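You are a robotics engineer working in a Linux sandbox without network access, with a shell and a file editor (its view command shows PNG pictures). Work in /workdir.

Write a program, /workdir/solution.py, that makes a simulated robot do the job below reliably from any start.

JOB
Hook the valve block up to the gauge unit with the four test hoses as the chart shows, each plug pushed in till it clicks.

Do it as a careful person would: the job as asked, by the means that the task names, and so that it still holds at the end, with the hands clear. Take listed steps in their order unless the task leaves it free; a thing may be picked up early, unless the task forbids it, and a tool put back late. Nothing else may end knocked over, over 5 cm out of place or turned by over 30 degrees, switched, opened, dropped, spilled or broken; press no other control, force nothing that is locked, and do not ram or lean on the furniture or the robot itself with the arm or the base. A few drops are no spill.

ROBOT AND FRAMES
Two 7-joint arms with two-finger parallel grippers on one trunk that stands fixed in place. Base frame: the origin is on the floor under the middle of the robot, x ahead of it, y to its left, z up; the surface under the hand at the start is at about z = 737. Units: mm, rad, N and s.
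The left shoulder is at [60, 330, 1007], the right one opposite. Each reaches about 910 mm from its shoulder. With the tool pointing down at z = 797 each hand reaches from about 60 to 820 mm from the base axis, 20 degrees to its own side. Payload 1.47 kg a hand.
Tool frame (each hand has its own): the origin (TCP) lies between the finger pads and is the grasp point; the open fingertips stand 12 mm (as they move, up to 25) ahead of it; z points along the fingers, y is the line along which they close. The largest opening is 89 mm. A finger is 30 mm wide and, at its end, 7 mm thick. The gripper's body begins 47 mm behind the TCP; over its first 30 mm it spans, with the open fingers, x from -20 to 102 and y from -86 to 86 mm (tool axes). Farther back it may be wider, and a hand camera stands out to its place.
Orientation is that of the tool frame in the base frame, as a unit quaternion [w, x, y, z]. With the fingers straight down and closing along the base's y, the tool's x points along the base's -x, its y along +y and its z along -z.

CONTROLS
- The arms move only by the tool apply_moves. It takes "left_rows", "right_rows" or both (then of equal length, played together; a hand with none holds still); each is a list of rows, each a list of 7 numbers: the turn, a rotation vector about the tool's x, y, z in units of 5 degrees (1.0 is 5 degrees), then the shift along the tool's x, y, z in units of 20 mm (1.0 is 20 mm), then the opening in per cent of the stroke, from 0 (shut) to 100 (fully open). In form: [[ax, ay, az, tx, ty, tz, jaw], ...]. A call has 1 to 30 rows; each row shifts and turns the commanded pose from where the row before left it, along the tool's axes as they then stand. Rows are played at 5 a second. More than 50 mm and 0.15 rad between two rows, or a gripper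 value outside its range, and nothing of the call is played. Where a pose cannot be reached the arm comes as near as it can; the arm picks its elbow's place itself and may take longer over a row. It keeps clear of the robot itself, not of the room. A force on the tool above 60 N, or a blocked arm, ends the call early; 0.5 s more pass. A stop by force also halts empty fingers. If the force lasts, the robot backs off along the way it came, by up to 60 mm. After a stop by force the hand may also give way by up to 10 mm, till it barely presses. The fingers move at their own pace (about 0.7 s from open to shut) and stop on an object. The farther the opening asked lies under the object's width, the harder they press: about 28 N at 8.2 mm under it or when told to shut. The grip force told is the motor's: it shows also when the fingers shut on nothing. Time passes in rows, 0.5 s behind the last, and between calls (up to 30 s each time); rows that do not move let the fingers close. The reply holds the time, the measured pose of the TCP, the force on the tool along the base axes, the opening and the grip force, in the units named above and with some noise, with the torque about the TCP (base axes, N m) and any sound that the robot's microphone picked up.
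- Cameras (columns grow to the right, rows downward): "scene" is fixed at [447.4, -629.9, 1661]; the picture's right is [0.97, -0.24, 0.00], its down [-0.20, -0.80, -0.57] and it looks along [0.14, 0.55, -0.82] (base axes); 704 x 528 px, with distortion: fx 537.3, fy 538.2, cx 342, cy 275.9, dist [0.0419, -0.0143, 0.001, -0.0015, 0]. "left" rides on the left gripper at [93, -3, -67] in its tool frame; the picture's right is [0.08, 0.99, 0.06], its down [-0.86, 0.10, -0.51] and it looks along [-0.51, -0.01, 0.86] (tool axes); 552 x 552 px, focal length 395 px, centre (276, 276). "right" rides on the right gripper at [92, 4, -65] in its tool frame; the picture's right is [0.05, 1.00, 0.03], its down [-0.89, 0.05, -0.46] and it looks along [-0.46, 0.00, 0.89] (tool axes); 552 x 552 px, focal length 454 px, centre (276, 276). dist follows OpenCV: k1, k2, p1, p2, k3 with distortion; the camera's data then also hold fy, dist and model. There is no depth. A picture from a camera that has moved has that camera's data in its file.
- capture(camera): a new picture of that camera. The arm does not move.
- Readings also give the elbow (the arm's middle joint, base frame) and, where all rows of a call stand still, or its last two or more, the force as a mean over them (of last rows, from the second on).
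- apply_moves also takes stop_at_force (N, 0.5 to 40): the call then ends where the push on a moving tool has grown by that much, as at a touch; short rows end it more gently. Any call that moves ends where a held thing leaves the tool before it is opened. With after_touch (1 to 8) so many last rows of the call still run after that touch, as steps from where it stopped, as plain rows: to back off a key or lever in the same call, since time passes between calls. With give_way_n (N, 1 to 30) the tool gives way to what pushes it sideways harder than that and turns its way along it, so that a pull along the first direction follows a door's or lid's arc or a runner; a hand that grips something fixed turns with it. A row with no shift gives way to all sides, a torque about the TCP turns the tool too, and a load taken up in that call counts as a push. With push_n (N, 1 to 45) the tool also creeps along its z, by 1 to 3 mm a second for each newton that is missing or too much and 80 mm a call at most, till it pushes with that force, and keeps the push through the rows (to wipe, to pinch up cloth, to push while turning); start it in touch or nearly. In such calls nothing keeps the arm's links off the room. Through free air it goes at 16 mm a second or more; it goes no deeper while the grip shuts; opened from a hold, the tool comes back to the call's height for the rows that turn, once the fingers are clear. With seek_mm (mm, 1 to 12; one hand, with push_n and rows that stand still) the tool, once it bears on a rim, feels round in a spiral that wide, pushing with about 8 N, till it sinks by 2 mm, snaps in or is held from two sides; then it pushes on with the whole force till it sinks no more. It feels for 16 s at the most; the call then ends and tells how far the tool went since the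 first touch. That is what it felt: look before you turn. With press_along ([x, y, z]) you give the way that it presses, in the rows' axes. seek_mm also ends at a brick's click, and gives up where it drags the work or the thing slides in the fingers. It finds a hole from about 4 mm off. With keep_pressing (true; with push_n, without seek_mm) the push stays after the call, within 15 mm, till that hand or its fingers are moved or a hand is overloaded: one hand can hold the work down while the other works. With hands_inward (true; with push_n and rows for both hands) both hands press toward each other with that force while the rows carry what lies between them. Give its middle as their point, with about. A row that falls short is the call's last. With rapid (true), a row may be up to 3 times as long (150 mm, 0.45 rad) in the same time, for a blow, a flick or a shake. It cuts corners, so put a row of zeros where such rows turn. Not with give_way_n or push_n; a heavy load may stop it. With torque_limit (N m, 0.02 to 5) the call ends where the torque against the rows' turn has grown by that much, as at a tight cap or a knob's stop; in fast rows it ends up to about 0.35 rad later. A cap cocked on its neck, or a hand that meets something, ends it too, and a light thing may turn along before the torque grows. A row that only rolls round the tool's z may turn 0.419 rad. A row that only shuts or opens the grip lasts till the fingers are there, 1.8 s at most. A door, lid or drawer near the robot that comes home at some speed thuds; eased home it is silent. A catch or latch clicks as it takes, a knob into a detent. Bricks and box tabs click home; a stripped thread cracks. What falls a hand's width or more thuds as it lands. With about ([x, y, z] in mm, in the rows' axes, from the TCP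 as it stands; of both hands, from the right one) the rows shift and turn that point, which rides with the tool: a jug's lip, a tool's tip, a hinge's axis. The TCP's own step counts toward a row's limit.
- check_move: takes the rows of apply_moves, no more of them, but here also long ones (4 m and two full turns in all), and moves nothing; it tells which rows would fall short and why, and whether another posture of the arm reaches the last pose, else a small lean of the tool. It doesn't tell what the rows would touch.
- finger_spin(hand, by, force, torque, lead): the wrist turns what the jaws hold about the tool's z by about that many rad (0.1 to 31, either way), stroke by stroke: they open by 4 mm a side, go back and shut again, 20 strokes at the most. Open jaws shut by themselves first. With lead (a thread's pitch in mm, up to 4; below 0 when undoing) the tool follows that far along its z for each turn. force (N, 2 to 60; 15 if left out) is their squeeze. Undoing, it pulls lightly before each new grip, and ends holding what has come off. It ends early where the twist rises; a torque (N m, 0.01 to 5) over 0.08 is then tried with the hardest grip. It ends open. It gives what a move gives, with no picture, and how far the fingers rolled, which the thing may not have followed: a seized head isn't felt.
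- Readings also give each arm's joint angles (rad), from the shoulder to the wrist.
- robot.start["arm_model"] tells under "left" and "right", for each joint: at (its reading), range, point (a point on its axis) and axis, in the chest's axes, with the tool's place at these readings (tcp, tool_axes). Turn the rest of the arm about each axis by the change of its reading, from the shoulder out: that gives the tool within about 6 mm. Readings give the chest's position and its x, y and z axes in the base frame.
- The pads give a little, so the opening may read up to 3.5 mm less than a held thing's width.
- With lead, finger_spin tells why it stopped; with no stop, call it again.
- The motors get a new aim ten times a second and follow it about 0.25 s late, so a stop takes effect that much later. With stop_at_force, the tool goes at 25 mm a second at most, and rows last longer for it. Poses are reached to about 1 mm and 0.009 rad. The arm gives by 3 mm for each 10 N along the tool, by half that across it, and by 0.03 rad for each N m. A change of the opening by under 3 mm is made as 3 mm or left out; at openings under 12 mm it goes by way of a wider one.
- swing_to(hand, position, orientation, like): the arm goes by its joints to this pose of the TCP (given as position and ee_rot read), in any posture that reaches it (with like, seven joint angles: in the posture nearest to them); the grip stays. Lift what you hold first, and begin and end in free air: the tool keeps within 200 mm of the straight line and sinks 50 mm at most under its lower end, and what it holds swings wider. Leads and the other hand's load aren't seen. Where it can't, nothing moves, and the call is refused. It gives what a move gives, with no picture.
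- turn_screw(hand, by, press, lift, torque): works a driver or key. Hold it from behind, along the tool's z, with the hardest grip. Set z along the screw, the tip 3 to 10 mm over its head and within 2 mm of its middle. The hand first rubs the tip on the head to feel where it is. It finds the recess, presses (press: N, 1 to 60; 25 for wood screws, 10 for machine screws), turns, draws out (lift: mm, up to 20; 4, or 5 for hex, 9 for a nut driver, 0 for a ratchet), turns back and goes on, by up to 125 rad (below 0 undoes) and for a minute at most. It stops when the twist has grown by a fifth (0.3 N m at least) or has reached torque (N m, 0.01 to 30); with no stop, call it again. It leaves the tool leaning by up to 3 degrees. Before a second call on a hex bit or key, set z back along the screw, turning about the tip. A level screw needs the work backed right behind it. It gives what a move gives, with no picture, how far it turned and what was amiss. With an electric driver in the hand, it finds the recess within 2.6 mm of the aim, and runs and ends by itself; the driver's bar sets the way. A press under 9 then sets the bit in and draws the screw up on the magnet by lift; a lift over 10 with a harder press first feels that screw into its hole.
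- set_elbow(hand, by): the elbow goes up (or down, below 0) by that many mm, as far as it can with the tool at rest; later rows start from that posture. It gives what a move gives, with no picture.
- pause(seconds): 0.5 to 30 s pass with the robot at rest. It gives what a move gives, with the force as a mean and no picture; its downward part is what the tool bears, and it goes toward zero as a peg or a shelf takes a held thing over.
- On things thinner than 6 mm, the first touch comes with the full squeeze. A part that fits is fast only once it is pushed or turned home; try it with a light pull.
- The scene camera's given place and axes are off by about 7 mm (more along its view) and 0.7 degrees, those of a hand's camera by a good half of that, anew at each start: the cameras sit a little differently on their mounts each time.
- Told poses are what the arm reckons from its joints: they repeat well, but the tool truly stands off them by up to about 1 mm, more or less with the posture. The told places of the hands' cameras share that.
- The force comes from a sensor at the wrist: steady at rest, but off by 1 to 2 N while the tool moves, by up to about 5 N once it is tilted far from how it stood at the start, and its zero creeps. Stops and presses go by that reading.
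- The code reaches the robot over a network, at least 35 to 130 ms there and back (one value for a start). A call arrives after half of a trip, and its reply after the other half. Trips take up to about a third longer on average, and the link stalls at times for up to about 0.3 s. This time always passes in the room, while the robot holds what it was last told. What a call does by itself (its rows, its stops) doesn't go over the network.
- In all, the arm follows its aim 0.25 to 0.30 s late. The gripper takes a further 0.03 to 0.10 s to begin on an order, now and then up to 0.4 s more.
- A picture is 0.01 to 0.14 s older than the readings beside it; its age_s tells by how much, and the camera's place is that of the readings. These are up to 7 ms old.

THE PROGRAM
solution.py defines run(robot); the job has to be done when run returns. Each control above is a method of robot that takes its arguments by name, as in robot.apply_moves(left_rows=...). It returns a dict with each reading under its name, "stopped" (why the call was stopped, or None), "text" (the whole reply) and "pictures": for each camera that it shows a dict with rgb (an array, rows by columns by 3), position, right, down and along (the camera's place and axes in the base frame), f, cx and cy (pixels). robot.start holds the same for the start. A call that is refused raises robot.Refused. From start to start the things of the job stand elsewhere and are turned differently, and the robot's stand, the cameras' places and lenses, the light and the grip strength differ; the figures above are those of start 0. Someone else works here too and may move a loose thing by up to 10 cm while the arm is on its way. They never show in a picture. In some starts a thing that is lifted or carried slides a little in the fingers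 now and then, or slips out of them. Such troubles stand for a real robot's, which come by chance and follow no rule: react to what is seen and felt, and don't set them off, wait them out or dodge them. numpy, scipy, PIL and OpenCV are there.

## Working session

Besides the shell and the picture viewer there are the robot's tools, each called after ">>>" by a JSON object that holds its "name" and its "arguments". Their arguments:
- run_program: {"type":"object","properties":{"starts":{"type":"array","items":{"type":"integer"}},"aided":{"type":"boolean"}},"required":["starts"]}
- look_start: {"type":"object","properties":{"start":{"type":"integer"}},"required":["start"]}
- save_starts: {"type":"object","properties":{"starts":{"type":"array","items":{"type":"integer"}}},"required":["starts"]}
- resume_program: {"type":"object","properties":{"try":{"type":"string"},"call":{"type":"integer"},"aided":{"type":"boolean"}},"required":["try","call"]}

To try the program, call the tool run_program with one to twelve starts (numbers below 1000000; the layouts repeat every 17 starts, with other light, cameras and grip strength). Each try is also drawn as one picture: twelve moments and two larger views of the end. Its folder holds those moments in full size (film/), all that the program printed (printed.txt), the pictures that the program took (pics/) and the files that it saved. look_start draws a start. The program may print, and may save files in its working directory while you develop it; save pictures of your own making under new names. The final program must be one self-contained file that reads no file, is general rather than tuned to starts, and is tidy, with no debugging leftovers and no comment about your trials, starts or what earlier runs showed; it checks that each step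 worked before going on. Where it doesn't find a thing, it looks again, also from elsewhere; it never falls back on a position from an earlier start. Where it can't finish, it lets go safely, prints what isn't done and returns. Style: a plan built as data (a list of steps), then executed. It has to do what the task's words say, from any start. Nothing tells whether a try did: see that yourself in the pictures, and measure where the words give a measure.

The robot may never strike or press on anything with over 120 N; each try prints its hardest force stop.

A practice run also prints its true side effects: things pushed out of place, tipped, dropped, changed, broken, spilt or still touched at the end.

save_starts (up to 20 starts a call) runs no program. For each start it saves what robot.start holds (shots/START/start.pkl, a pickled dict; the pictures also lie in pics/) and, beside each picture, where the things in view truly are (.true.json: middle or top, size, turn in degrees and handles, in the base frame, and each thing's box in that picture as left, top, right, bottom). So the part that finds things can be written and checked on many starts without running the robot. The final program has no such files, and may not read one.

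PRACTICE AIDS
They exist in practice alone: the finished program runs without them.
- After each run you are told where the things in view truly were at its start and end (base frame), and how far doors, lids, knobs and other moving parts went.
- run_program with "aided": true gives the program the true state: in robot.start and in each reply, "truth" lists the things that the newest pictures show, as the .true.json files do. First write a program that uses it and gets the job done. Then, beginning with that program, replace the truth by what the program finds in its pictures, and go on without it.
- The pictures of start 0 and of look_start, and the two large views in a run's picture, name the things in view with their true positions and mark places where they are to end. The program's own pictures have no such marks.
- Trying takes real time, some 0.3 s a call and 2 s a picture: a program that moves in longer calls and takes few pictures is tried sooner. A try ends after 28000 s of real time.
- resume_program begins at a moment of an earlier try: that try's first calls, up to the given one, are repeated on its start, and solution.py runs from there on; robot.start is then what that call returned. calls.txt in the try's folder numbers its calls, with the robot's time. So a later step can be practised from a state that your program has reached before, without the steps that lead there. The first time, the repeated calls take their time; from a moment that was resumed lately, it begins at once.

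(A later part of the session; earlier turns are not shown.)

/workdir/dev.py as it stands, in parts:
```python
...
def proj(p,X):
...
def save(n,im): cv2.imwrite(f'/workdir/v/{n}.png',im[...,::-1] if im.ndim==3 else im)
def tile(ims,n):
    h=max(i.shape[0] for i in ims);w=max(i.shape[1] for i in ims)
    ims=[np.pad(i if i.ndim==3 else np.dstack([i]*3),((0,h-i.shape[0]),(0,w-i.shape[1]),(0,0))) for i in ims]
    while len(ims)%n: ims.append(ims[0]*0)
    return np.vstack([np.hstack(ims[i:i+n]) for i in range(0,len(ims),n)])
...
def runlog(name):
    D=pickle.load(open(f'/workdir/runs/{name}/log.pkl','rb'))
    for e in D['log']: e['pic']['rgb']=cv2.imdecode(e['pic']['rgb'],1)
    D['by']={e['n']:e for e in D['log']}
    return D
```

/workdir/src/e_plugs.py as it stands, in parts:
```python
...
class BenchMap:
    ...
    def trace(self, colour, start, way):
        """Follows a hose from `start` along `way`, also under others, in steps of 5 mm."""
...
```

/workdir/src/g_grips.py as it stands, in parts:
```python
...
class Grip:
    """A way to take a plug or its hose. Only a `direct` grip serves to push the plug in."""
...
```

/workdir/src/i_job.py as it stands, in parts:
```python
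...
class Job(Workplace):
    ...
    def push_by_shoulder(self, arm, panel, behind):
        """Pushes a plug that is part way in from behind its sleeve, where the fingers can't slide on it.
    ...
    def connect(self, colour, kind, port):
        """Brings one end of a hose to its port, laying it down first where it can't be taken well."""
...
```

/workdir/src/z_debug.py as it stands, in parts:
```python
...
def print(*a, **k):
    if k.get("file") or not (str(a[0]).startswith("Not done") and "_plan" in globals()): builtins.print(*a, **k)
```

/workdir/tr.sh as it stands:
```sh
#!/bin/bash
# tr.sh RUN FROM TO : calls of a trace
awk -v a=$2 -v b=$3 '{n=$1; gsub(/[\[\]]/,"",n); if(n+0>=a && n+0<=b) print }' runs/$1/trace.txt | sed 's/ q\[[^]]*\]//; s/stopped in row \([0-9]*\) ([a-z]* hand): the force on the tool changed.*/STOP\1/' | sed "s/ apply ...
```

>>> {"name": "run_program", "arguments": {"starts": [0,1,3,5,8,10,12,14,16], "aided": true}}

```text
start 0: the program ran to its end; ended at 816 s after 483 calls; force stops 0; side effects: none; picture: runs/020_start0/film.png
truly, at the start (base frame, mm): red gauge hose middle [629.0, -187.0, 740.0]; red hose plug middle [569.0, 45.0, 744.0], turned 141.0 degrees; red hose plug middle [659.0, -443.0, 744.0], turned 119.0 degrees; green gauge hose middle [453.0, -129.0, 741.0]; green hose plug middle [503.0, 132.0, 744.0], turned 75.0 degrees; green hose plug middle [438.0, -384.0, 744.0], turned 48.0 degrees; white gauge hose middle [681.0, -119.0, 740.0]; white hose plug middle [622.0, 146.0, 744.0], turned 120.0 degrees; white hose plug middle [697.0, -389.0, 744.0], turned 69.0 degrees; blue gauge hose middle [436.0, -49.0, 740.0]; blue hose plug middle [384.0, 204.0, 744.0], turned 70.0 degrees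; blue hose plug middle [525.0, -286.0, 744.0], turned 138.0 degrees
truly, at the end (base frame, mm): red gauge hose middle [592.0, -71.0, 755.0]; red hose plug middle [684.0, 128.0, 781.0], turned 6.0 degrees; red hose plug middle [693.0, -209.0, 782.0], turned -36.0 degrees; green gauge hose middle [590.0, -118.0, 756.0]; green hose plug middle [688.0, 78.0, 781.0], turned -45.0 degrees; green hose plug middle [709.0, -283.0, 782.0], turned -18.0 degrees; white gauge hose middle [637.0, -134.0, 746.0]; white hose plug middle [693.0, 27.0, 781.0], turned 63.0 degrees; white hose plug middle [571.0, -373.0, 744.0], turned 88.0 degrees; blue gauge hose middle [600.0, -188.0, 756.0]; blue hose plug middle [696.0, -24.0, 781.0], turned 48.0 degrees; blue hose plug middle [725.0, -358.0, 782.0], turned 101.0 degrees
connect('white', 'gauge unit', 0): the right hand fell short of its aim (None)
connect('white', 'gauge unit', 0): the right hand fell short of its aim (None)
connect('white', 'gauge unit', 0): the right hand fell short of its aim (None)
connect('red', 'gauge unit', 1): the fingers did not close on it
connect('white', 'gauge unit', 0): the plug slipped out of the fingers
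connect('white', 'gauge unit', 0): the right hand fell short of its aim (None)
connect('white', 'gauge unit', 0): the right hand fell short of its aim (None)
connect('white', 'gauge unit', 0): the right hand fell short of its aim (None)
connect('white', 'gauge unit', 0): the right hand fell short of its aim (None)
connect('white', 'gauge unit', 0): the right hand fell short of its aim (None)
Not done: the white hose is not plugged into the gauge unit.
real 1246s cpu 38s

start 1: the program ran to its end; ended at 584 s after 373 calls; force stops 0; side effects: none; picture: runs/020_start1/film.png
truly, at the start (base frame, mm): red gauge hose middle [586.0, -240.0, 749.0]; red hose plug middle [554.0, 34.0, 753.0], turned 95.0 degrees; red hose plug middle [608.0, -516.0, 753.0], turned 95.0 degrees; green gauge hose middle [426.0, -183.0, 748.0]; green hose plug middle [419.0, 69.0, 753.0], turned -3.0 degrees; green hose plug middle [369.0, -445.0, 753.0], turned 89.0 degrees; white gauge hose middle [618.0, -107.0, 748.0]; white hose plug middle [576.0, 141.0, 753.0], turned 116.0 degrees; white hose plug middle [641.0, -374.0, 753.0], turned 107.0 degrees; blue gauge hose middle [590.0, -209.0, 750.0]; blue hose plug middle [604.0, 26.0, 753.0], turned -68.0 degrees; blue hose plug middle [510.0, -452.0, 753.0], turned 40.0 degrees; gauge unit middle [717.0, -285.0, 820.0], turned -93.0 degrees
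truly, at the end (base frame, mm): red gauge hose middle [582.0, -121.0, 763.0]; red hose plug middle [683.0, 68.0, 789.0], turned 51.0 degrees; green gauge hose middle [551.0, -150.0, 762.0]; green hose plug middle [681.0, 17.0, 789.0], turned -87.0 degrees; green hose plug middle [656.0, -319.0, 789.0], turned 167.0 degrees; white gauge hose middle [576.0, -138.0, 767.0]; white hose plug middle [679.0, -33.0, 790.0], turned 93.0 degrees; white hose plug middle [665.0, -168.0, 789.0], turned 91.0 degrees; blue gauge hose middle [593.0, -217.0, 762.0]; blue hose plug middle [676.0, -84.0, 790.0], turned 121.0 degrees; blue hose plug middle [653.0, -395.0, 789.0], turned 87.0 degrees; gauge unit middle [717.0, -285.0, 820.0], turned -93.0 degrees; bag sealer time dial middle [579.0, -689.0, 938.0], turned to -0.0 degrees (shut 0.0, open 120.0)
truly, parts that move: bag sealer time dial turns from 0 (shut) to 120 (open) degrees: -0 at the start, -0 to -0 on the way, -0 at the end; bag sealer arm turns from -24 (shut) to 0 (open) degrees: -24 at the start, -24 to -24 on the way, -24 at the end
connect('white', 'gauge unit', 0): there is no free place for the plug
All eight plugs have clicked into the ports that the chart shows.
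real 971s cpu 37s

start 3: the program ran to its end; ended at 523 s after 362 calls; force stops 0; side effects: none; picture: runs/020_start3/film.png
truly, at the start (base frame, mm): red gauge hose middle [511.0, 12.0, 738.0]; red hose plug middle [520.0, 289.0, 743.0], turned 87.0 degrees; red hose plug middle [497.0, -264.0, 743.0], turned 87.0 degrees; green gauge hose middle [501.0, -138.0, 740.0]; green hose plug middle [453.0, 125.0, 743.0], turned 129.0 degrees; green hose plug middle [546.0, -408.0, 743.0], turned 98.0 degrees; white gauge hose middle [641.0, -127.0, 739.0]; white hose plug middle [600.0, 146.0, 743.0], turned 101.0 degrees; white hose plug middle [672.0, -401.0, 743.0], turned 96.0 degrees; blue gauge hose middle [636.0, -42.0, 740.0]; blue hose plug middle [635.0, 225.0, 743.0], turned 113.0 degrees; blue hose plug middle [589.0, -309.0, 743.0], turned 68.0 degrees; gauge unit middle [748.0, -208.0, 810.0], turned -79.0 degrees
truly, at the end (base frame, mm): red gauge hose middle [566.0, -10.0, 751.0]; red hose plug middle [659.0, 178.0, 779.0], turned 4.0 degrees; red hose plug middle [684.0, -183.0, 779.0], turned 161.0 degrees; green gauge hose middle [582.0, -78.0, 753.0]; green hose plug middle [662.0, 128.0, 779.0], turned 47.0 degrees; green hose plug middle [699.0, -257.0, 780.0], turned 17.0 degrees; white gauge hose middle [583.0, -84.0, 755.0]; white hose plug middle [664.0, 78.0, 779.0], turned 20.0 degrees; white hose plug middle [670.0, -110.0, 779.0], turned 107.0 degrees; blue gauge hose middle [611.0, -134.0, 755.0]; blue hose plug middle [665.0, 28.0, 779.0], turned -88.0 degrees; blue hose plug middle [714.0, -330.0, 779.0], turned -79.0 degrees; bag sealer time dial middle [620.0, -584.0, 928.0], turned to 0.0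 degrees (shut 0.0, open 120.0); gauge unit middle [748.0, -208.0, 810.0], turned -79.0 degrees
truly, parts that move: bag sealer time dial turns from 0 (shut) to 120 (open) degrees: 0 at the start, 0 to 0 on the way, 0 at the end; bag sealer arm turns from -24 (shut) to 0 (open) degrees: -24 at the start, -24 to -24 on the way, -24 at the end
All eight plugs have clicked into the ports that the chart shows.
real 870s cpu 27s

start 5: the program ran to its end; ended at 586 s after 397 calls; force stops 0; side effects: none; picture: runs/020_start5/film.png
truly, at the start (base frame, mm): red gauge hose middle [657.0, -92.0, 741.0]; red hose plug middle [577.0, 169.0, 743.0], turned 10.0 degrees; red hose plug middle [676.0, -357.0, 743.0], turned 168.0 degrees; green gauge hose middle [432.0, 48.0, 739.0]; green hose plug middle [427.0, 290.0, 743.0], turned 124.0 degrees; green hose plug middle [388.0, -203.0, 743.0], turned 90.0 degrees; white gauge hose middle [671.0, 46.0, 739.0]; white hose plug middle [698.0, 320.0, 743.0], turned 84.0 degrees; white hose plug middle [634.0, -227.0, 743.0], turned 85.0 degrees; blue gauge hose middle [532.0, -70.0, 740.0]; blue hose plug middle [633.0, 140.0, 743.0], turned -57.0 degrees; blue hose plug middle [513.0, -319.0, 743.0], turned 81.0 degrees
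truly, at the end (base frame, mm): red gauge hose middle [597.0, 27.0, 754.0]; red hose plug middle [702.0, 216.0, 779.0], turned -88.0 degrees; red hose plug middle [687.0, -141.0, 779.0], turned -82.0 degrees; green gauge hose middle [594.0, -21.0, 758.0]; green hose plug middle [704.0, 167.0, 779.0], turned -82.0 degrees; green hose plug middle [696.0, -214.0, 779.0], turned -167.0 degrees; white gauge hose middle [594.0, 29.0, 754.0]; white hose plug middle [704.0, 118.0, 779.0], turned 105.0 degrees; white hose plug middle [678.0, -68.0, 779.0], turned -82.0 degrees; blue gauge hose middle [594.0, -107.0, 758.0]; blue hose plug middle [707.0, 68.0, 779.0], turned -88.0 degrees; blue hose plug middle [705.0, -288.0, 779.0], turned -84.0 degrees
truly, parts that move: bag sealer arm turns from -24 (shut) to 0 (open) degrees: -24 at the start, -24 to -24 on the way, -24 at the end
connect('red', 'gauge unit', 1): the fingers did not close on it
connect('red', 'gauge unit', 1): the plug slipped out of the fingers
connect('green', 'gauge unit', 2): the plug slipped out of the fingers
All eight plugs have clicked into the ports that the chart shows.
real 997s cpu 38s

start 8: the program ran to its end; ended at 541 s after 365 calls; force stops 0; side effects: none; picture: runs/020_start8/film.png
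truly, at the start (base frame, mm): red gauge hose middle [609.0, -101.0, 740.0]; red hose plug middle [694.0, 153.0, 744.0], turned 67.0 degrees; red hose plug middle [533.0, -333.0, 744.0], turned -176.0 degrees; green gauge hose middle [406.0, 67.0, 740.0]; green hose plug middle [388.0, 310.0, 744.0], turned 117.0 degrees; green hose plug middle [419.0, -191.0, 744.0], turned 110.0 degrees; white gauge hose middle [598.0, 30.0, 740.0]; white hose plug middle [568.0, 304.0, 744.0], turned 95.0 degrees; white hose plug middle [650.0, -241.0, 744.0], turned -68.0 degrees; blue gauge hose middle [563.0, -63.0, 740.0]; blue hose plug middle [541.0, 206.0, 744.0], turned 110.0 degrees; blue hose plug middle [482.0, -316.0, 744.0], turned -131.0 degrees
truly, at the end (base frame, mm): red gauge hose middle [599.0, 31.0, 757.0]; red hose plug middle [709.0, 195.0, 780.0], turned -94.0 degrees; red hose plug middle [692.0, -160.0, 779.0], turned 166.0 degrees; green gauge hose middle [591.0, -39.0, 758.0]; green hose plug middle [705.0, 146.0, 780.0], turned 55.0 degrees; green hose plug middle [690.0, -233.0, 780.0], turned 24.0 degrees; white gauge hose middle [563.0, 12.0, 750.0]; white hose plug middle [701.0, 97.0, 779.0], turned -9.0 degrees; white hose plug middle [692.0, -86.0, 779.0], turned 159.0 degrees; blue gauge hose middle [584.0, -119.0, 752.0]; blue hose plug middle [696.0, 48.0, 780.0], turned -39.0 degrees; blue hose plug middle [689.0, -307.0, 779.0], turned -158.0 degrees; bag sealer time dial middle [576.0, -556.0, 930.0], turned to -0.0 degrees (shut 0.0, open 120.0)
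truly, parts that move: bag sealer time dial turns from 0 (shut) to 120 (open) degrees: -0 at the start, -0 to -0 on the way, -0 at the end; bag sealer arm turns from -24 (shut) to 0 (open) degrees: -24 at the start, -24 to -24 on the way, -24 at the end
All eight plugs have clicked into the ports that the chart shows.
real 937s cpu 28s

start 10: the program ran to its end; ended at 589 s after 412 calls; force stops 0; side effects: none; picture: runs/020_start10/film.png
truly, at the start (base frame, mm): red gauge hose middle [621.0, -164.0, 750.0]; red hose plug middle [695.0, 72.0, 754.0], turned -141.0 degrees; red hose plug middle [597.0, -421.0, 754.0], turned 51.0 degrees; green gauge hose middle [420.0, -41.0, 749.0]; green hose plug middle [434.0, 233.0, 754.0], turned 78.0 degrees; green hose plug middle [415.0, -315.0, 754.0], turned 102.0 degrees; white gauge hose middle [650.0, -132.0, 749.0]; white hose plug middle [622.0, 143.0, 754.0], turned 96.0 degrees; white hose plug middle [674.0, -408.0, 754.0], turned 96.0 degrees; blue gauge hose middle [536.0, 5.0, 749.0]; blue hose plug middle [611.0, 221.0, 754.0], turned 24.0 degrees; blue hose plug middle [593.0, -251.0, 754.0], turned 100.0 degrees
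truly, at the end (base frame, mm): red gauge hose middle [579.0, 0.0, 765.0]; red hose plug middle [709.0, 163.0, 790.0], turned 17.0 degrees; red hose plug middle [690.0, -158.0, 790.0], turned -40.0 degrees; green gauge hose middle [577.0, -46.0, 764.0]; green hose plug middle [708.0, 113.0, 790.0], turned 49.0 degrees; green hose plug middle [679.0, -232.0, 790.0], turned -180.0 degrees; white gauge hose middle [608.0, -71.0, 764.0]; white hose plug middle [707.0, 64.0, 790.0], turned 60.0 degrees; white hose plug middle [701.0, -84.0, 790.0], turned -99.0 degrees; blue gauge hose middle [579.0, -111.0, 761.0]; blue hose plug middle [706.0, 14.0, 790.0], turned -54.0 degrees; blue hose plug middle [668.0, -306.0, 790.0], turned 170.0 degrees; bag sealer time dial middle [627.0, -595.0, 939.0], turned to 60.0 degrees (shut 0.0, open 120.0); gauge unit middle [741.0, -204.0, 821.0], turned -99.0 degrees
truly, parts that move: bag sealer time dial turns from 0 (shut) to 120 (open) degrees: 60 at the start, 60 to 60 on the way, 60 at the end; bag sealer arm turns from -24 (shut) to 0 (open) degrees: -24 at the start, -24 to -24 on the way, -24 at the end
connect('red', 'valve block', 0): the left hand fell short of its aim (None)
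All eight plugs have clicked into the ports that the chart shows.
real 1045s cpu 34s

start 12: the program ran to its end; ended at 532 s after 365 calls; force stops 0; side effects: none; picture: runs/020_start12/film.png
truly, at the start (base frame, mm): red gauge hose middle [570.0, -20.0, 746.0]; red hose plug middle [621.0, 252.0, 751.0], turned 78.0 degrees; red hose plug middle [513.0, -290.0, 751.0], turned 78.0 degrees; green gauge hose middle [422.0, -41.0, 746.0]; green hose plug middle [439.0, 226.0, 751.0], turned 99.0 degrees; green hose plug middle [395.0, -302.0, 751.0], turned 59.0 degrees; white gauge hose middle [651.0, -190.0, 746.0]; white hose plug middle [618.0, 71.0, 751.0], turned 100.0 degrees; white hose plug middle [707.0, -449.0, 751.0], turned -90.0 degrees; blue gauge hose middle [568.0, -160.0, 747.0]; blue hose plug middle [494.0, 92.0, 751.0], turned 114.0 degrees; blue hose plug middle [576.0, -420.0, 751.0], turned 113.0 degrees
truly, at the end (base frame, mm): red gauge hose middle [576.0, -35.0, 759.0]; red hose plug middle [682.0, 140.0, 786.0], turned -11.0 degrees; red hose plug middle [699.0, -205.0, 786.0], turned 111.0 degrees; green gauge hose middle [585.0, -90.0, 762.0]; green hose plug middle [682.0, 91.0, 786.0], turned 75.0 degrees; green hose plug middle [703.0, -278.0, 786.0], turned -94.0 degrees; white gauge hose middle [646.0, -126.0, 759.0]; white hose plug middle [684.0, 42.0, 786.0], turned -87.0 degrees; white hose plug middle [695.0, -132.0, 786.0], turned -86.0 degrees; blue gauge hose middle [597.0, -167.0, 761.0]; blue hose plug middle [686.0, -7.0, 786.0], turned 59.0 degrees; blue hose plug middle [707.0, -352.0, 786.0], turned -1.0 degrees; bag sealer time dial middle [631.0, -620.0, 936.0], turned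 to 60.0 degrees (shut 0.0, open 120.0); gauge unit middle [757.0, -239.0, 816.0], turned -87.0 degrees
truly, parts that move: bag sealer time dial turns from 0 (shut) to 120 (open) degrees: 60 at the start, 60 to 60 on the way, 60 at the end; bag sealer arm turns from -24 (shut) to 0 (open) degrees: -24 at the start, -24 to -24 on the way, -24 at the end
connect('red', 'gauge unit', 1): the plug slipped out of the fingers
All eight plugs have clicked into the ports that the chart shows.
real 855s cpu 28s

start 14: the program ran to its end; ended at 851 s after 504 calls; force stops 3, the hardest at 103 N; side effects: none; picture: runs/020_start14/film.png
truly, at the start (base frame, mm): red gauge hose middle [584.0, -3.0, 736.0]; red hose plug middle [661.0, 251.0, 740.0], turned 60.0 degrees; red hose plug middle [595.0, -228.0, 740.0], turned -50.0 degrees; green gauge hose middle [500.0, -51.0, 735.0]; green hose plug middle [521.0, 195.0, 740.0], turned 113.0 degrees; green hose plug middle [484.0, -307.0, 740.0], turned 66.0 degrees; white gauge hose middle [688.0, -122.0, 735.0]; white hose plug middle [644.0, 153.0, 740.0], turned 100.0 degrees; white hose plug middle [724.0, -397.0, 743.0], turned 148.0 degrees; blue gauge hose middle [556.0, -90.0, 735.0]; blue hose plug middle [558.0, 179.0, 740.0], turned 92.0 degrees; blue hose plug middle [509.0, -359.0, 740.0], turned 80.0 degrees; bag sealer time dial middle [616.0, -589.0, 925.0], turned to 60.0 degrees (shut 0.0, open 120.0)
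truly, at the end (base frame, mm): red gauge hose middle [586.0, 22.0, 752.0]; red hose plug middle [705.0, 172.0, 777.0], turned -77.0 degrees; red hose plug middle [689.0, -142.0, 778.0], turned 80.0 degrees; green gauge hose middle [574.0, -52.0, 753.0]; green hose plug middle [704.0, 120.0, 777.0], turned 72.0 degrees; green hose plug middle [681.0, -219.0, 778.0], turned 105.0 degrees; white gauge hose middle [678.0, -123.0, 735.0]; white hose plug middle [618.0, 148.0, 740.0], turned -66.0 degrees; white hose plug middle [726.0, -397.0, 743.0], turned 97.0 degrees; blue gauge hose middle [596.0, -109.0, 751.0]; blue hose plug middle [701.0, 16.0, 778.0], turned -132.0 degrees; blue hose plug middle [673.0, -295.0, 778.0], turned 84.0 degrees; bag sealer time dial middle [616.0, -589.0, 925.0], turned to 60.0 degrees (shut 0.0, open 120.0); gauge unit middle [744.0, -186.0, 810.0], turned -96.0 degrees
truly, parts that move: bag sealer time dial turns from 0 (shut) to 120 (open) degrees: 60 at the start, 60 to 60 on the way, 60 at the end; bag sealer arm turns from -24 (shut) to 0 (open) degrees: -24 at the start, -24 to -24 on the way, -24 at the end
connect('white', 'valve block', 2): the left hand fell short of its aim (None)
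connect('white', 'valve block', 2): the left hand fell short of its aim (None)
connect('white', 'valve block', 2): the left hand fell short of its aim (None)
connect('white', 'gauge unit', 0): the right hand fell short of its aim (stopped in row 11 (right hand): the force on the tool passed its limit at 60 N (the readings are from after the stop); the commanded pose is now the measured one)
connect('white', 'gauge unit', 0): the right hand fell short of its aim (stopped in row 10 (right hand): the force on the tool passed its limit at 103 N (the readings are from after the stop); the commanded pose is now the measured one)
connect('white', 'gauge unit', 0): the right hand fell short of its aim (None)
connect('white', 'valve block', 2): the fingers did not close on it
connect('white', 'valve block', 2): the fingers did not close on it
connect('white', 'valve block', 2): the fingers did not close on it
connect('white', 'gauge unit', 0): the right hand fell short of its aim (stopped in row 11 (right hand): the force on the tool passed its limit at 60 N (the readings are from after the stop); the commanded pose is now the measured one)
connect('white', 'gauge unit', 0): the right hand fell short of its aim (None)
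connect('white', 'gauge unit', 0): the right hand fell short of its aim (None)
connect('white', 'valve block', 2): there is no free place for the plug
connect('white', 'valve block', 2): the left hand fell short of its aim (None)
connect('white', 'valve block', 2): the left hand fell short of its aim (None)
connect('white', 'gauge unit', 0): the right hand fell short of its aim (None)
connect('white', 'gauge unit', 0): the right hand fell short of its aim (None)
connect('white', 'gauge unit', 0): the right hand fell short of its aim (None)
Not done: the white hose is not plugged into the gauge unit.
Not done: the white hose is not plugged into the valve block.
real 1234s cpu 41s

start 16: the program ran to its end; ended at 843 s after 544 calls; force stops 0; side effects: none; picture: runs/020_start16/film.png
truly, at the start (base frame, mm): red gauge hose middle [637.0, -90.0, 744.0]; red hose plug middle [578.0, 122.0, 748.0], turned 150.0 degrees; red hose plug middle [629.0, -352.0, 748.0], turned 74.0 degrees; green gauge hose middle [541.0, -14.0, 743.0]; green hose plug middle [548.0, 262.0, 748.0], turned 89.0 degrees; green hose plug middle [539.0, -291.0, 748.0], turned 90.0 degrees; white gauge hose middle [433.0, 17.0, 744.0]; white hose plug middle [172.0, 57.0, 741.0], turned -119.0 degrees; white hose plug middle [678.0, -97.0, 748.0], turned -31.0 degrees; blue gauge hose middle [616.0, -161.0, 745.0]; blue hose plug middle [601.0, 74.0, 748.0], turned 135.0 degrees; blue hose plug middle [717.0, -415.0, 748.0], turned 34.0 degrees
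truly, at the end (base frame, mm): red gauge hose middle [613.0, -33.0, 756.0]; red hose plug middle [686.0, 173.0, 784.0], turned 18.0 degrees; red hose plug middle [715.0, -140.0, 784.0], turned 93.0 degrees; green gauge hose middle [591.0, -46.0, 756.0]; green hose plug middle [693.0, 123.0, 784.0], turned 42.0 degrees; green hose plug middle [722.0, -213.0, 783.0], turned 129.0 degrees; white gauge hose middle [438.0, -20.0, 753.0]; white hose plug middle [707.0, -65.0, 783.0], turned 169.0 degrees; blue gauge hose middle [624.0, -136.0, 759.0]; blue hose plug middle [704.0, 25.0, 784.0], turned 95.0 degrees; blue hose plug middle [728.0, -288.0, 784.0], turned 64.0 degrees; bag sealer time dial middle [705.0, -590.0, 933.0], turned to 120.0 degrees (shut 0.0, open 120.0)
truly, parts that move: bag sealer arm turns from -24 (shut) to 0 (open) degrees: -24 at the start, -24 to -24 on the way, -24 at the end; bag sealer time dial turns from 0 (shut) to 120 (open) degrees: 120 at the start, 120 to 120 on the way, 120 at the end
connect('white', 'valve block', 2): the fingers did not close on it
connect('white', 'valve block', 2): the fingers did not close on it
connect('white', 'valve block', 2): the left hand fell short of its aim (None)
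connect('white', 'valve block', 2): the fingers did not close on it
connect('white', 'valve block', 2): the fingers did not close on it
connect('white', 'valve block', 2): the fingers did not close on it
connect('white', 'valve block', 2): the fingers did not close on it
connect('white', 'valve block', 2): the fingers did not close on it
connect('white', 'valve block', 2): the fingers did not close on it
Not done: the white hose is not plugged into the valve block.
real 1245s cpu 53s
```

```bash
cd /workdir
cat > ev.sh <<'EOF'
#!/bin/bash
# ev.sh RUN : main events
grep -E '^\[.*(>> connect|!!|choose_grip|free_place|finish|grip_on_hose|sits_well False|>> push_by)' runs/$1/trace.txt | grep -v '!! connect.*\(close on\|slipped\|free place\)' | sed 's/StepFailed//; s/Grip(Pose//; s/  */ /g; s/>> push_by_shoulder.*/shoulder/' | cut -c1-${2:-130}
EOF
chmod +x ev.sh; ./ev.sh 020_start0 | sed -n 9,60p
```

```text
[137] >> connect (# green valve block 1)
[143] == choose_grip ([506.8 108.6 763.8] [93.7 9. 0. ]) w28 b0 DIRECT c0)
[166] >> connect (# white gauge unit 0)
[174] == choose_grip ([ 689.5 -399.7 767.7] [-107.7 -14. 10. ]) w23 b-16 RELAY c66)
[178] == free_place Pose([ 601.7 -408.9 764.9] [-90. -14. 0.])
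[179] !! lay_down ('the right hand fell short of its aim (None)')
[179] !! connect ('the right hand fell short of its aim (None)')
[183] >> connect (# white gauge unit 0)
[188] == choose_grip ([ 606.2 -363.7 763.8] [-102.4 9. 0. ]) w28 b0 DIRECT c0)
[192] !! take ('the right hand fell short of its aim (None)')
[192] !! connect ('the right hand fell short of its aim (None)')
[197] >> connect (# white gauge unit 0)
[202] == choose_grip ([ 607.7 -364.7 764. ] [-104.6 9. 0. ]) w21 b0 DIRECT c8)
[206] !! take ('the right hand fell short of its aim (None)')
[206] !! connect ('the right hand fell short of its aim (None)')
[210] >> connect (# blue gauge unit 3)
[215] == choose_grip ([ 522.1 -264.2 763.9] [-71.3 9. 0. ]) w28 b0 DIRECT c0)
[253] >> connect (# green gauge unit 2)
[259] == choose_grip ([ 445.9 -360.1 763.9] [-118. 9. 0.]) w28 b0 DIRECT c0)
[294] >> connect (# red gauge unit 1)
[304] == choose_grip ([ 600.3 -218.7 762.2] [-78. 0. 0.]) w18 b123 RELAY c111)
[309] !! take ('the fingers did not close on it')
[313] >> connect (# red gauge unit 1)
[322] == choose_grip ([ 600.5 -218.8 762.2] [-257. 0. 0.]) w18 b123 RELAY c114)
[326] == free_place Pose([ 422. -122.8 762.2] [-257. 0. 0.])
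[337] == choose_grip ([ 515.4 -184.8 764. ] [-24.7 9. 0. ]) w28 b0 DIRECT c0)
[382] >> connect (# white gauge unit 0)
[387] == choose_grip ([ 576.1 -346.4 763.8] [-95.2 9. 0. ]) w28 b0 DIRECT c0)
[393] !! in_hand ('the plug slipped out of the fingers')
[393] !! insert ('the plug slipped out of the fingers')
[397] >> connect (# white gauge unit 0)
[402] == choose_grip ([ 589.4 -357.3 763.8] [-114.7 9. 0. ]) w28 b0 DIRECT c0)
[406] !! take ('the right hand fell short of its aim (None)')
[406] !! connect ('the right hand fell short of its aim (None)')
[410] >> connect (# white gauge unit 0)
[415] == choose_grip ([ 592.7 -358.5 763.8] [-116.5 9. 0. ]) w28 b0 DIRECT c0)
[419] !! take ('the right hand fell short of its aim (None)')
[419] !! connect ('the right hand fell short of its aim (None)')
[432] >> connect (# white gauge unit 0)
[437] == choose_grip ([ 589.9 -365.5 761.9] [-295.6 0. 0. ]) w23 b0 RELAY c49)
[442] !! take ('the right hand fell short of its aim (None)')
[442] !! connect ('the right hand fell short of its aim (None)')
[447] >> connect (# white gauge unit 0)
[452] == choose_grip ([ 586.8 -371.1 764.7] [-115.5 -14. 0. ]) w23 b0 RELAY c49)
[456] !! take ('the right hand fell short of its aim (None)')
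[456] !! connect ('the right hand fell short of its aim (None)')
[460] >> connect (# white gauge unit 0)
[465] == choose_grip ([ 593.8 -367.7 764.7] [-116.9 0. -10. ]) w23 b0 RELAY c52)
[469] == free_place Pose([ 561.6 -382.7 762. ] [-115. 0. 0.])
[470] !! lay_down ('the right hand fell short of its aim (None)')
[470] !! connect ('the right hand fell short of its aim (None)')
```

```bash
cd /workdir && ./tr.sh 020_start0 174 193; ./tr.sh 020_start0 388 393;  python3 -c "
from dev import *
D=runlog('020_start0')
ns=[n for n in D['by'] if 166<n<203 or n in (384,386,393)]
print(ns)
save('a',tile([D['by'][n]['pic']['rgb'] for n in [ns[0],ns[2],ns[3],ns[-3],ns[-2],ns[-1]]],3))
for n in ns[:4]: print(n,[(t['name'][:9],np.round(t['centre']).astype(int).tolist()) for t in D['by'][n]['truth'] if 'white' in t['name']])
"
```

```text
  174 check every row is in reach
[174] == choose_grip Grip(Pose([ 689.5 -399.7  767.7] [-107.7  -14.    10. ]) w23 b-16 RELAY c66)
  175 t254 r n11 [688.5 -399.2 788.5] F[0.3 -0.2 0.2] w22.3 e1182
  176 t256 r n11 [690.3 -400.1 767.7] F[0.1 -0.3 0.7] w22.3 e1172 STOP11
  177 t258 r n3 [690.8 -400.1 768.8] F[1.0 -0.1 2.8] w15.7 e1173
  178 t260 r n5 [683.6 -395.4 836.1] F[-0.1 2.6 -1.4] w15.1 e1207
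[178] == take Plug(white [16.6 -0.  29.4] ax[-97.  -0. -24.] s0.00)
[178] == free_place Pose([ 601.7 -408.9  764.9] [-90. -14.   0.])
[178] >> lay_down (# right Pose([ 601.7 -408.9  764.9] [-90. -14.   0.]) Grip(Pose([ 689.5 -399.7  767.7] [-107.7  -14.    10. ]) w23 b-16 RELAY c66))
  179 t262 r n6 [603.7 -396.8 808.8] F[4.8 13.1 -2.7] w15.7 e1220
[179] !! lay_down StepFailed('the right hand fell short of its aim (None)')
[179] !! connect StepFailed('the right hand fell short of its aim (None)')
  180 t265 r n10 [604.1 -398.0 770.8] F[1.6 2.6 -0.2] w15.1 e1204 STOP10
  181 t266 r n3 [603.9 -400.3 769.8] F[0.1 -0.1 0.2] w28.1 e1203
  182 t268 r n5 [605.0 -400.3 955.2] F[0.3 -0.4 -0.2] w28.1 e1259
  183 t270 r n7 [421.9 -331.7 1115.9] F[0.7 -0.9 -0.1] w88.7 e1288
[183] >> connect (# white gauge unit 0)
  184 t272 r n5 [551.1 -325.7 1108.2] F[0.3 -0.5 0.0] w88.7 e1293
  185 pic right
  186 t275 r n6 [602.8 -413.4 954.3] F[0.1 -0.4 -0.2] w88.7 e1242
  187 pic right
[187] == examine (Plug(white [ 604.6 -370.9  744.4] ax[-22. -98.   1.] s0.90) #187)
  188 check every row is in reach
[188] == choose_grip Grip(Pose([ 606.2 -363.7  763.8] [-102.4    9.     0. ]) w28 b0 DIRECT c0)
  189 t278 r n12 [606.3 -367.0 784.8] F[0.1 -0.6 0.2] w28.1 e1186
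  190 t281 r n11 [606.6 -366.3 764.4] F[-0.1 -0.6 0.8] w27.5 e1178 STOP11
  191 t283 r n3 [606.6 -366.2 764.6] F[0.3 -0.6 0.8] w17.1 e1178
  192 t284 r n5 [608.0 -359.8 833.3] F[2.8 6.7 -2.4] w17.1 e1207
[192] !! take StepFailed('the right hand fell short of its aim (None)')
[192] !! connect StepFailed('the right hand fell short of its aim (None)')
  193 t288 r n15 [606.1 -367.6 764.6] F[0.8 0.6 0.7] w17.1 e1179 STOP15
  388 t624 r n11 [574.1 -347.0 785.7] F[0.2 -0.2 -0.1] w27.5 e1232
  389 t627 r n11 [574.8 -347.1 764.3] F[0.2 -0.7 0.7] w27.5 e1223 STOP11
  390 t629 r n3 [574.8 -347.1 764.5] F[0.5 -0.4 0.6] w14.8 e1223
  391 t630 r n5 [574.5 -346.4 834.2] F[0.5 -0.6 -0.1] w0.0 e1253 stopped in row 5 (right hand): the held thing left the tool; the commanded pose is now the measured one
[391] == take Plug(white [-3.4  0.  20.9] ax[-99.  -0.  16.] s0.00)
  392 t634 r n15 [619.1 -222.4 887.8] F[0.3 -0.3 -0.2] w0.0 e1269
  393 pic right
[393] !! in_hand StepFailed('the plug slipped out of the fingers')
[393] !! insert StepFailed('the plug slipped out of the fingers')
[393] !! connect StepFailed('the plug slipped out of the fingers')
[171, 173, 185, 187, 199, 201, 384, 386, 393]
171 [('white gau', [670, -137, 746]), ('white hos', [693, 27, 782]), ('white hos', [697, -389, 744])]
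173 [('white gau', [670, -137, 746]), ('white hos', [693, 27, 782]), ('white hos', [697, -389, 744])]
185 [('white gau', [644, -135, 748]), ('white hos', [693, 27, 782]), ('white hos', [602, -382, 745])]
187 [('white gau', [644, -135, 748]), ('white hos', [693, 27, 782]), ('white hos', [602, -382, 745])]
```

View /workdir/v/a.png

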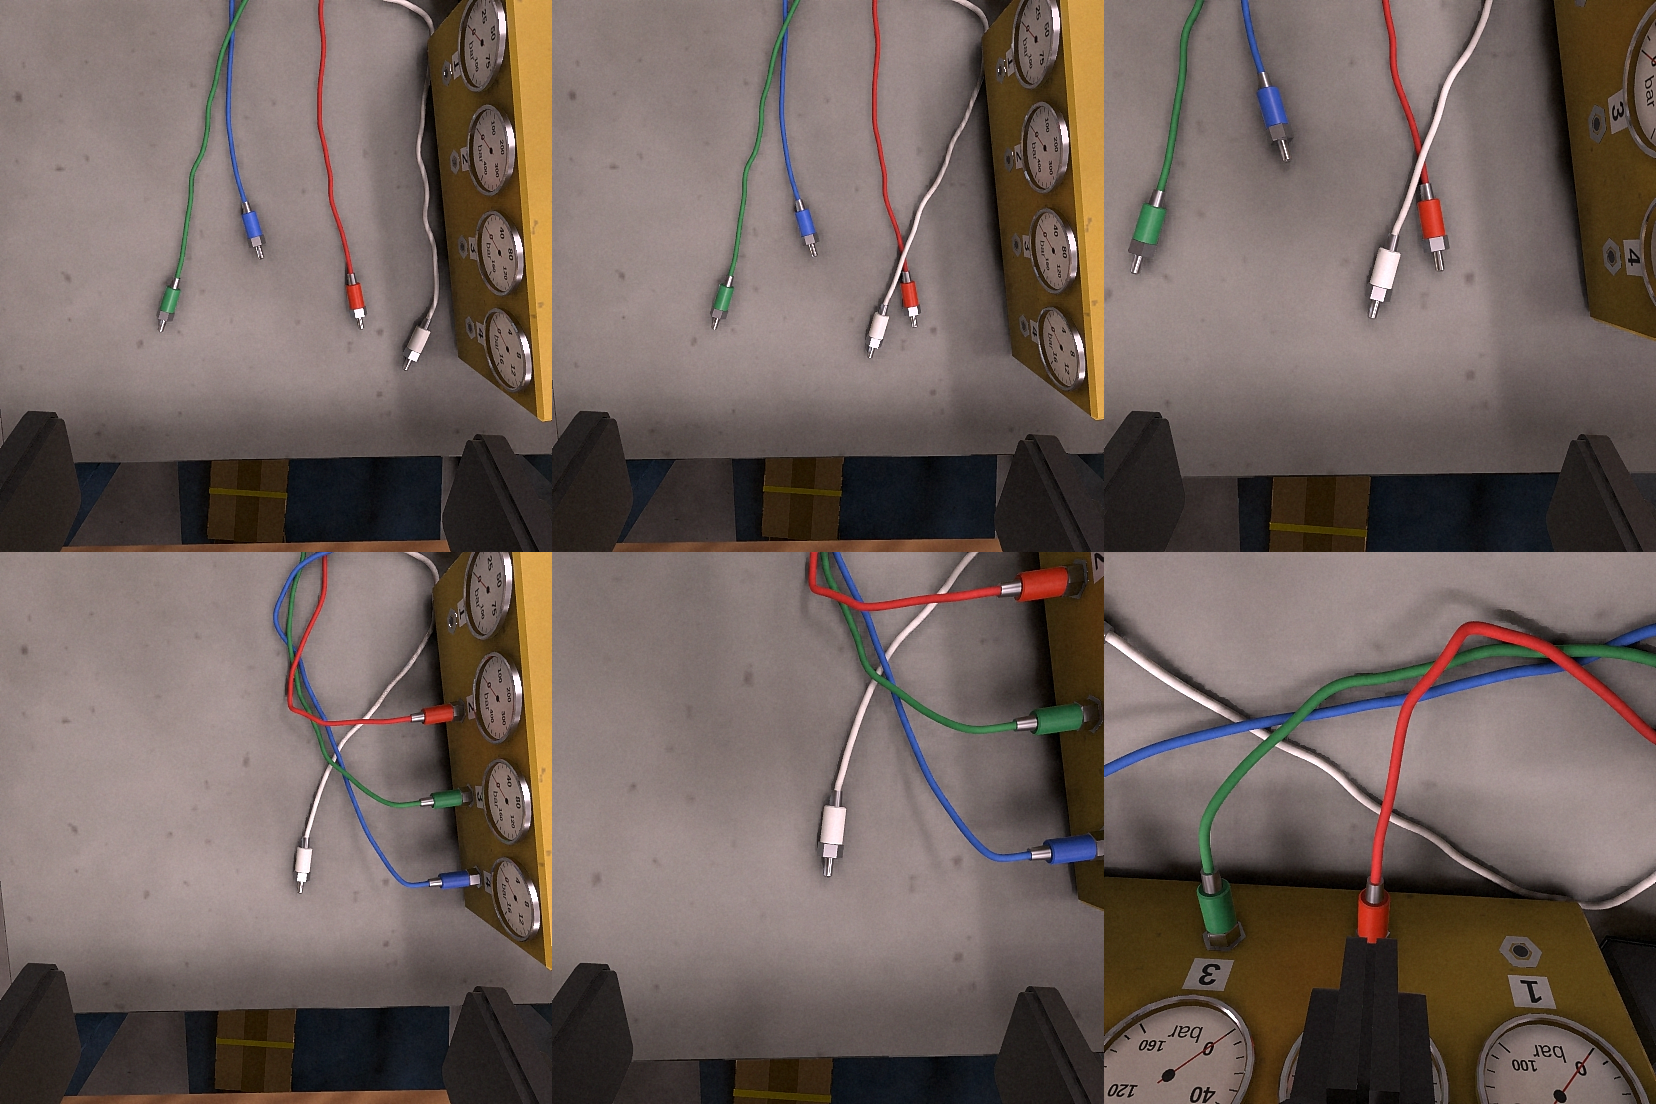

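```bash
cd /workdir && python3 -c "
from dev import *
for s in (0,1,3,5,8,10,12,14,16):
    D=runlog(f'020_start{s}')
    G=[(e['n'],t) for e in D['log'] for t in e['truth'] if t['name']=='gauge unit']
    print(s,[(n,{k:(np.round(v,1).tolist()) for k,v in t.items() if k in ('centre','tilt','yaw')}) for n,t in (G[0],G[-1])], G[0][1]['size'], round(G[0][1]['centre'][2]-G[0][1]['size'][2]/2,1))
"; ./ev.sh 020_start14 | grep -A14 -m1 "white valve"; ./ev.sh 020_start10 | grep -B3 -A3 -m1 "fell short"
```

```text
0 [(6, {'centre': [760.0, -233.0, 813.0], 'yaw': -79.0, 'tilt': 0}), (481, {'centre': [758.0, -234.0, 813.0], 'yaw': -78.0, 'tilt': 0})] [318.0, 95.0, 152.0] 737.0
1 [(4, {'centre': [717.0, -285.0, 820.0], 'yaw': -93.0, 'tilt': 0}), (371, {'centre': [717.0, -285.0, 820.0], 'yaw': -93.0, 'tilt': 0})] [315.0, 95.0, 150.0] 745.0
3 [(4, {'centre': [748.0, -208.0, 810.0], 'yaw': -79.0, 'tilt': 0}), (360, {'centre': [748.0, -208.0, 810.0], 'yaw': -79.0, 'tilt': 0})] [313.0, 94.0, 149.0] 735.5
5 [(6, {'centre': [747.0, -171.0, 809.0], 'yaw': -83.0, 'tilt': 0}), (395, {'centre': [747.0, -171.0, 809.0], 'yaw': -83.0, 'tilt': 0})] [307.0, 92.0, 146.0] 736.0
8 [(6, {'centre': [747.0, -197.0, 810.0], 'yaw': -91.0, 'tilt': 0}), (363, {'centre': [747.0, -197.0, 810.0], 'yaw': -91.0, 'tilt': 0})] [307.0, 92.0, 146.0] 737.0
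10 [(4, {'centre': [741.0, -204.0, 821.0], 'yaw': -99.0, 'tilt': 0}), (410, {'centre': [741.0, -204.0, 821.0], 'yaw': -99.0, 'tilt': 0})] [312.0, 94.0, 149.0] 746.5
12 [(4, {'centre': [757.0, -239.0, 816.0], 'yaw': -87.0, 'tilt': 0}), (363, {'centre': [757.0, -239.0, 816.0], 'yaw': -87.0, 'tilt': 0})] [306.0, 92.0, 146.0] 743.0
14 [(4, {'centre': [744.0, -186.0, 810.0], 'yaw': -96.0, 'tilt': 1}), (502, {'centre': [744.0, -186.0, 810.0], 'yaw': -96.0, 'tilt': 1})] [323.0, 97.0, 154.0] 733.0
16 [(6, {'centre': [775.0, -171.0, 814.0], 'yaw': -85.0, 'tilt': 0}), (542, {'centre': [775.0, -171.0, 814.0], 'yaw': -85.0, 'tilt': 0})] [311.0, 93.0, 148.0] 740.0
[72] >> connect (# white valve block 2)
[78] == choose_grip ([645.9 140. 757.6] [101.3 0. 0. ]) w23 b0 RELAY c45)
[82] !! take ('the left hand fell short of its aim (None)')
[82] !! connect ('the left hand fell short of its aim (None)')
[86] >> connect (# white valve block 2)
[87] !! connect ('the left hand fell short of its aim (None)')
[89] >> connect (# white valve block 2)
[94] == choose_grip ([647.2 137.2 761.7] [281.9 28. 0. ]) w23 b8 RELAY c62)
[99] !! take ('the left hand fell short of its aim (None)')
[99] !! connect ('the left hand fell short of its aim (None)')
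[103] >> connect (# green valve block 1)
[108] == choose_grip ([528.3 175.8 759.4] [112.7 9. 0. ]) w28 b0 DIRECT c0)
[130] >> connect (# red valve block 0)
[136] == choose_grip ([651. 234. 759.5] [59.8 9. 0. ]) w28 b0 DIRECT c0)
[158] >> connect (# red gauge unit 1)
[160] == choose_grip ([589.3 -59. 771. ] [75. 0. 0.]) w18 b198 RELAY c129)
[160] == grip_on_hose (Plug(red [686.8 105.4 753.3] ax[44. 90. 0.] s0.00) ([589.3 -59. 771. ] [75. 0. 0.]) w18 b198 RELAY c129))
[164] == free_place Pose([ 426.7 -191.4 771. ] [75. 0. 0.])
[170] !! connect ('the left hand fell short of its aim (None)')
[173] >> connect (# red valve block 0)
[178] == choose_grip ([509.4 -66.2 773. ] [48.5 9. 0. ]) w21 b0 DIRECT c8)
[201] >> connect (# white gauge unit 0)
```

```bash
cd /workdir && cat runs/020_start14/printed.txt | cut -c1-100 | head -8; grep -n ">> connect" runs/020_start14/trace.txt | head -16; ./tr.sh 020_start14 78 88; ./tr.sh 020_start14 97 101
```

```text
connect('white', 'valve block', 2): the left hand fell short of its aim (None)
connect('white', 'valve block', 2): the left hand fell short of its aim (None)
connect('white', 'valve block', 2): the left hand fell short of its aim (None)
connect('white', 'gauge unit', 0): the right hand fell short of its aim (stopped in row 11 (right ha
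connect('white', 'gauge unit', 0): the right hand fell short of its aim (stopped in row 10 (right ha
connect('white', 'gauge unit', 0): the right hand fell short of its aim (None)
connect('white', 'valve block', 2): the fingers did not close on it
connect('white', 'valve block', 2): the fingers did not close on it
44:[40] >> connect (# blue valve block 3)
88:[72] >> connect (# white valve block 2)
107:[86] >> connect (# white valve block 2)
112:[89] >> connect (# white valve block 2)
131:[103] >> connect (# green valve block 1)
170:[130] >> connect (# red valve block 0)
210:[158] >> connect (# red gauge unit 1)
267:[203] >> connect (# green gauge unit 2)
322:[246] >> connect (# blue gauge unit 3)
381:[293] >> connect (# white gauge unit 0)
393:[302] >> connect (# white gauge unit 0)
404:[310] >> connect (# white gauge unit 0)
433:[326] >> connect (# white valve block 2)
452:[340] >> connect (# white valve block 2)
471:[354] >> connect (# white valve block 2)
490:[368] >> connect (# white gauge unit 0)
  78 check every row is in reach
[78] == choose_grip Grip(Pose([645.9 140.  757.6] [101.3   0.    0. ]) w23 b0 RELAY c45)
  79 t107 l n11 [645.4 140.5 778.6] F[0.1 0.6 0.1] w22.9 e1193
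  80 t110 l n11 [646.1 140.8 757.4] F[-0.4 0.6 0.7] w22.4 e1184 STOP11
  81 t112 l n3 [646.1 140.8 757.5] F[0.0 0.6 0.4] w17.7 e1184
  82 t113 l n5 [644.6 133.6 826.8] F[1.2 -7.3 -3.0] w17.7 e1210
[82] !! take StepFailed('the left hand fell short of its aim (None)')
[82] !! connect StepFailed('the left hand fell short of its aim (None)')
  83 t117 l n15 [646.2 140.8 757.9] F[-0.6 0.6 3.4] w17.7 e1184
  84 t118 l n3 [647.6 141.0 757.2] F[1.4 0.8 3.1] w28.1 e1183
  85 t120 l n5 [645.7 140.3 947.9] F[-0.2 0.0 -0.1] w28.1 e1235
  86 t124 l n9 [420.4 334.4 1087.2] F[-0.2 0.0 0.2] w88.9 e1296
[86] >> connect (# white valve block 2)
  87 t127 l n8 [579.6 116.3 1096.3] F[-0.1 0.3 -0.3] w88.9 e1283
[87] !! connect StepFailed('the left hand fell short of its aim (None)')
  88 t128 l n1 [579.5 116.2 1096.1] F[0.1 0.3 -0.3] w88.9 e1283
  97 t149 l n11 [646.7 137.6 761.4] F[-0.2 0.2 0.6] w22.9 e1187 STOP11
  98 t151 l n3 [646.2 136.8 761.6] F[-0.4 -0.2 0.2] w15.1 e1188
  99 t152 l n5 [644.5 130.1 829.6] F[0.8 -7.4 -3.1] w15.1 e1218
[99] !! take StepFailed('the left hand fell short of its aim (None)')
[99] !! connect StepFailed('the left hand fell short of its aim (None)')
  100 t156 l n15 [646.8 137.9 761.6] F[-0.1 0.5 0.8] w15.1 e1189 STOP15
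  101 t158 l n3 [646.7 137.9 761.5] F[-0.3 0.6 0.3] w27.6 e1189
```

```bash
cd /workdir && python3 -c "
from dev import *
ims=[]
for s,c in ((0,[690,-95,740]),(14,[690,-260,735])):
  D=runlog(f'020_start{s}'); k=0
  for n,e in D['by'].items():
    p=e['pic']; uv=proj(p,np.array([c]))[0]
    if 40<uv[0]<510 and 40<uv[1]<400 and n<40 and p['along'][2]>-0.85 and k<4:
        M=np.array([[-3,0,3*uv[0]+300],[0,-3,3*uv[1]+150]]); im=cv2.warpAffine(p['rgb'],M,(600,300),flags=cv2.INTER_CUBIC); ims.append((255*(im/255.)**.6).astype(np.uint8)); k+=1; print(s,n)
save('a',tile(ims,2))
"; ./tr.sh 020_start14 293 309
```

```text
0 6
0 8
0 10
0 12
14 18
14 20
14 22
14 24
  293 t444 r n3 [601.2 -286.6 870.6] F[0.3 -0.4 -1.0] w27.6 e1276
[293] == insert True
[293] >> connect (# white gauge unit 0)
  294 t445 r n3 [601.7 -286.8 949.2] F[0.1 -0.4 -1.2] w27.6 e1288
  295 t449 r n16 [522.7 -193.1 1090.4] F[0.3 -0.2 -1.2] w88.9 e1302
  296 pic right
  297 t452 r n4 [612.4 -193.1 1078.3] F[0.3 0.1 -1.1] w88.4 e1272
  298 pic right
  299 t455 r n11 [649.5 -516.9 959.6] F[0.2 -0.1 -1.1] w88.4 e1197 stopped in row 11 (right hand): the force on the tool passed its limit at 60 N (the readings are from a
[299] !! examine StepFailed('the right hand fell short of its aim (stopped in row 11 (right hand): the force on the tool passed its limit at 60 N (the readings are from a
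[299] !! connect StepFailed('the right hand fell short of its aim (stopped in row 11 (right hand): the force on the tool passed its limit at 60 N (the readings are from a
  300 t456 r n1 [649.6 -516.8 959.7] F[0.2 -0.5 -1.2] w88.9 e1196
  301 t460 r n9 [420.3 -330.0 1087.0] F[0.3 -0.5 -1.0] w88.4 e1297
  302 t462 swing r n0 [420.0 -330.4 1086.5] F[0.2 -0.3 -1.2] w88.9 e1269
[302] >> connect (# white gauge unit 0)
  303 t464 r n6 [522.0 -193.1 1091.9] F[0.3 -0.3 -1.2] w88.4 e1299
  304 pic right
  305 t466 r n4 [611.9 -194.1 1078.7] F[0.2 -0.4 -1.0] w88.4 e1251
  306 pic right
  307 t469 r n10 [659.5 -513.9 957.7] F[1.0 1.1 1.1] w88.9 e1160 stopped in row 10 (right hand): the force on the tool passed its limit at 103 N (the readings are from af
[307] !! examine StepFailed('the right hand fell short of its aim (stopped in row 10 (right hand): the force on the tool passed its limit at 103 N (the readings are from 
[307] !! connect StepFailed('the right hand fell short of its aim (stopped in row 10 (right hand): the force on the tool passed its limit at 103 N (the readings are from 
  308 t470 r n1 [659.2 -513.7 957.6] F[0.7 0.5 0.3] w88.9 e1160
  309 t473 r n9 [420.4 -328.7 1087.5] F[0.4 -0.2 -0.9] w88.9 e1246
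```

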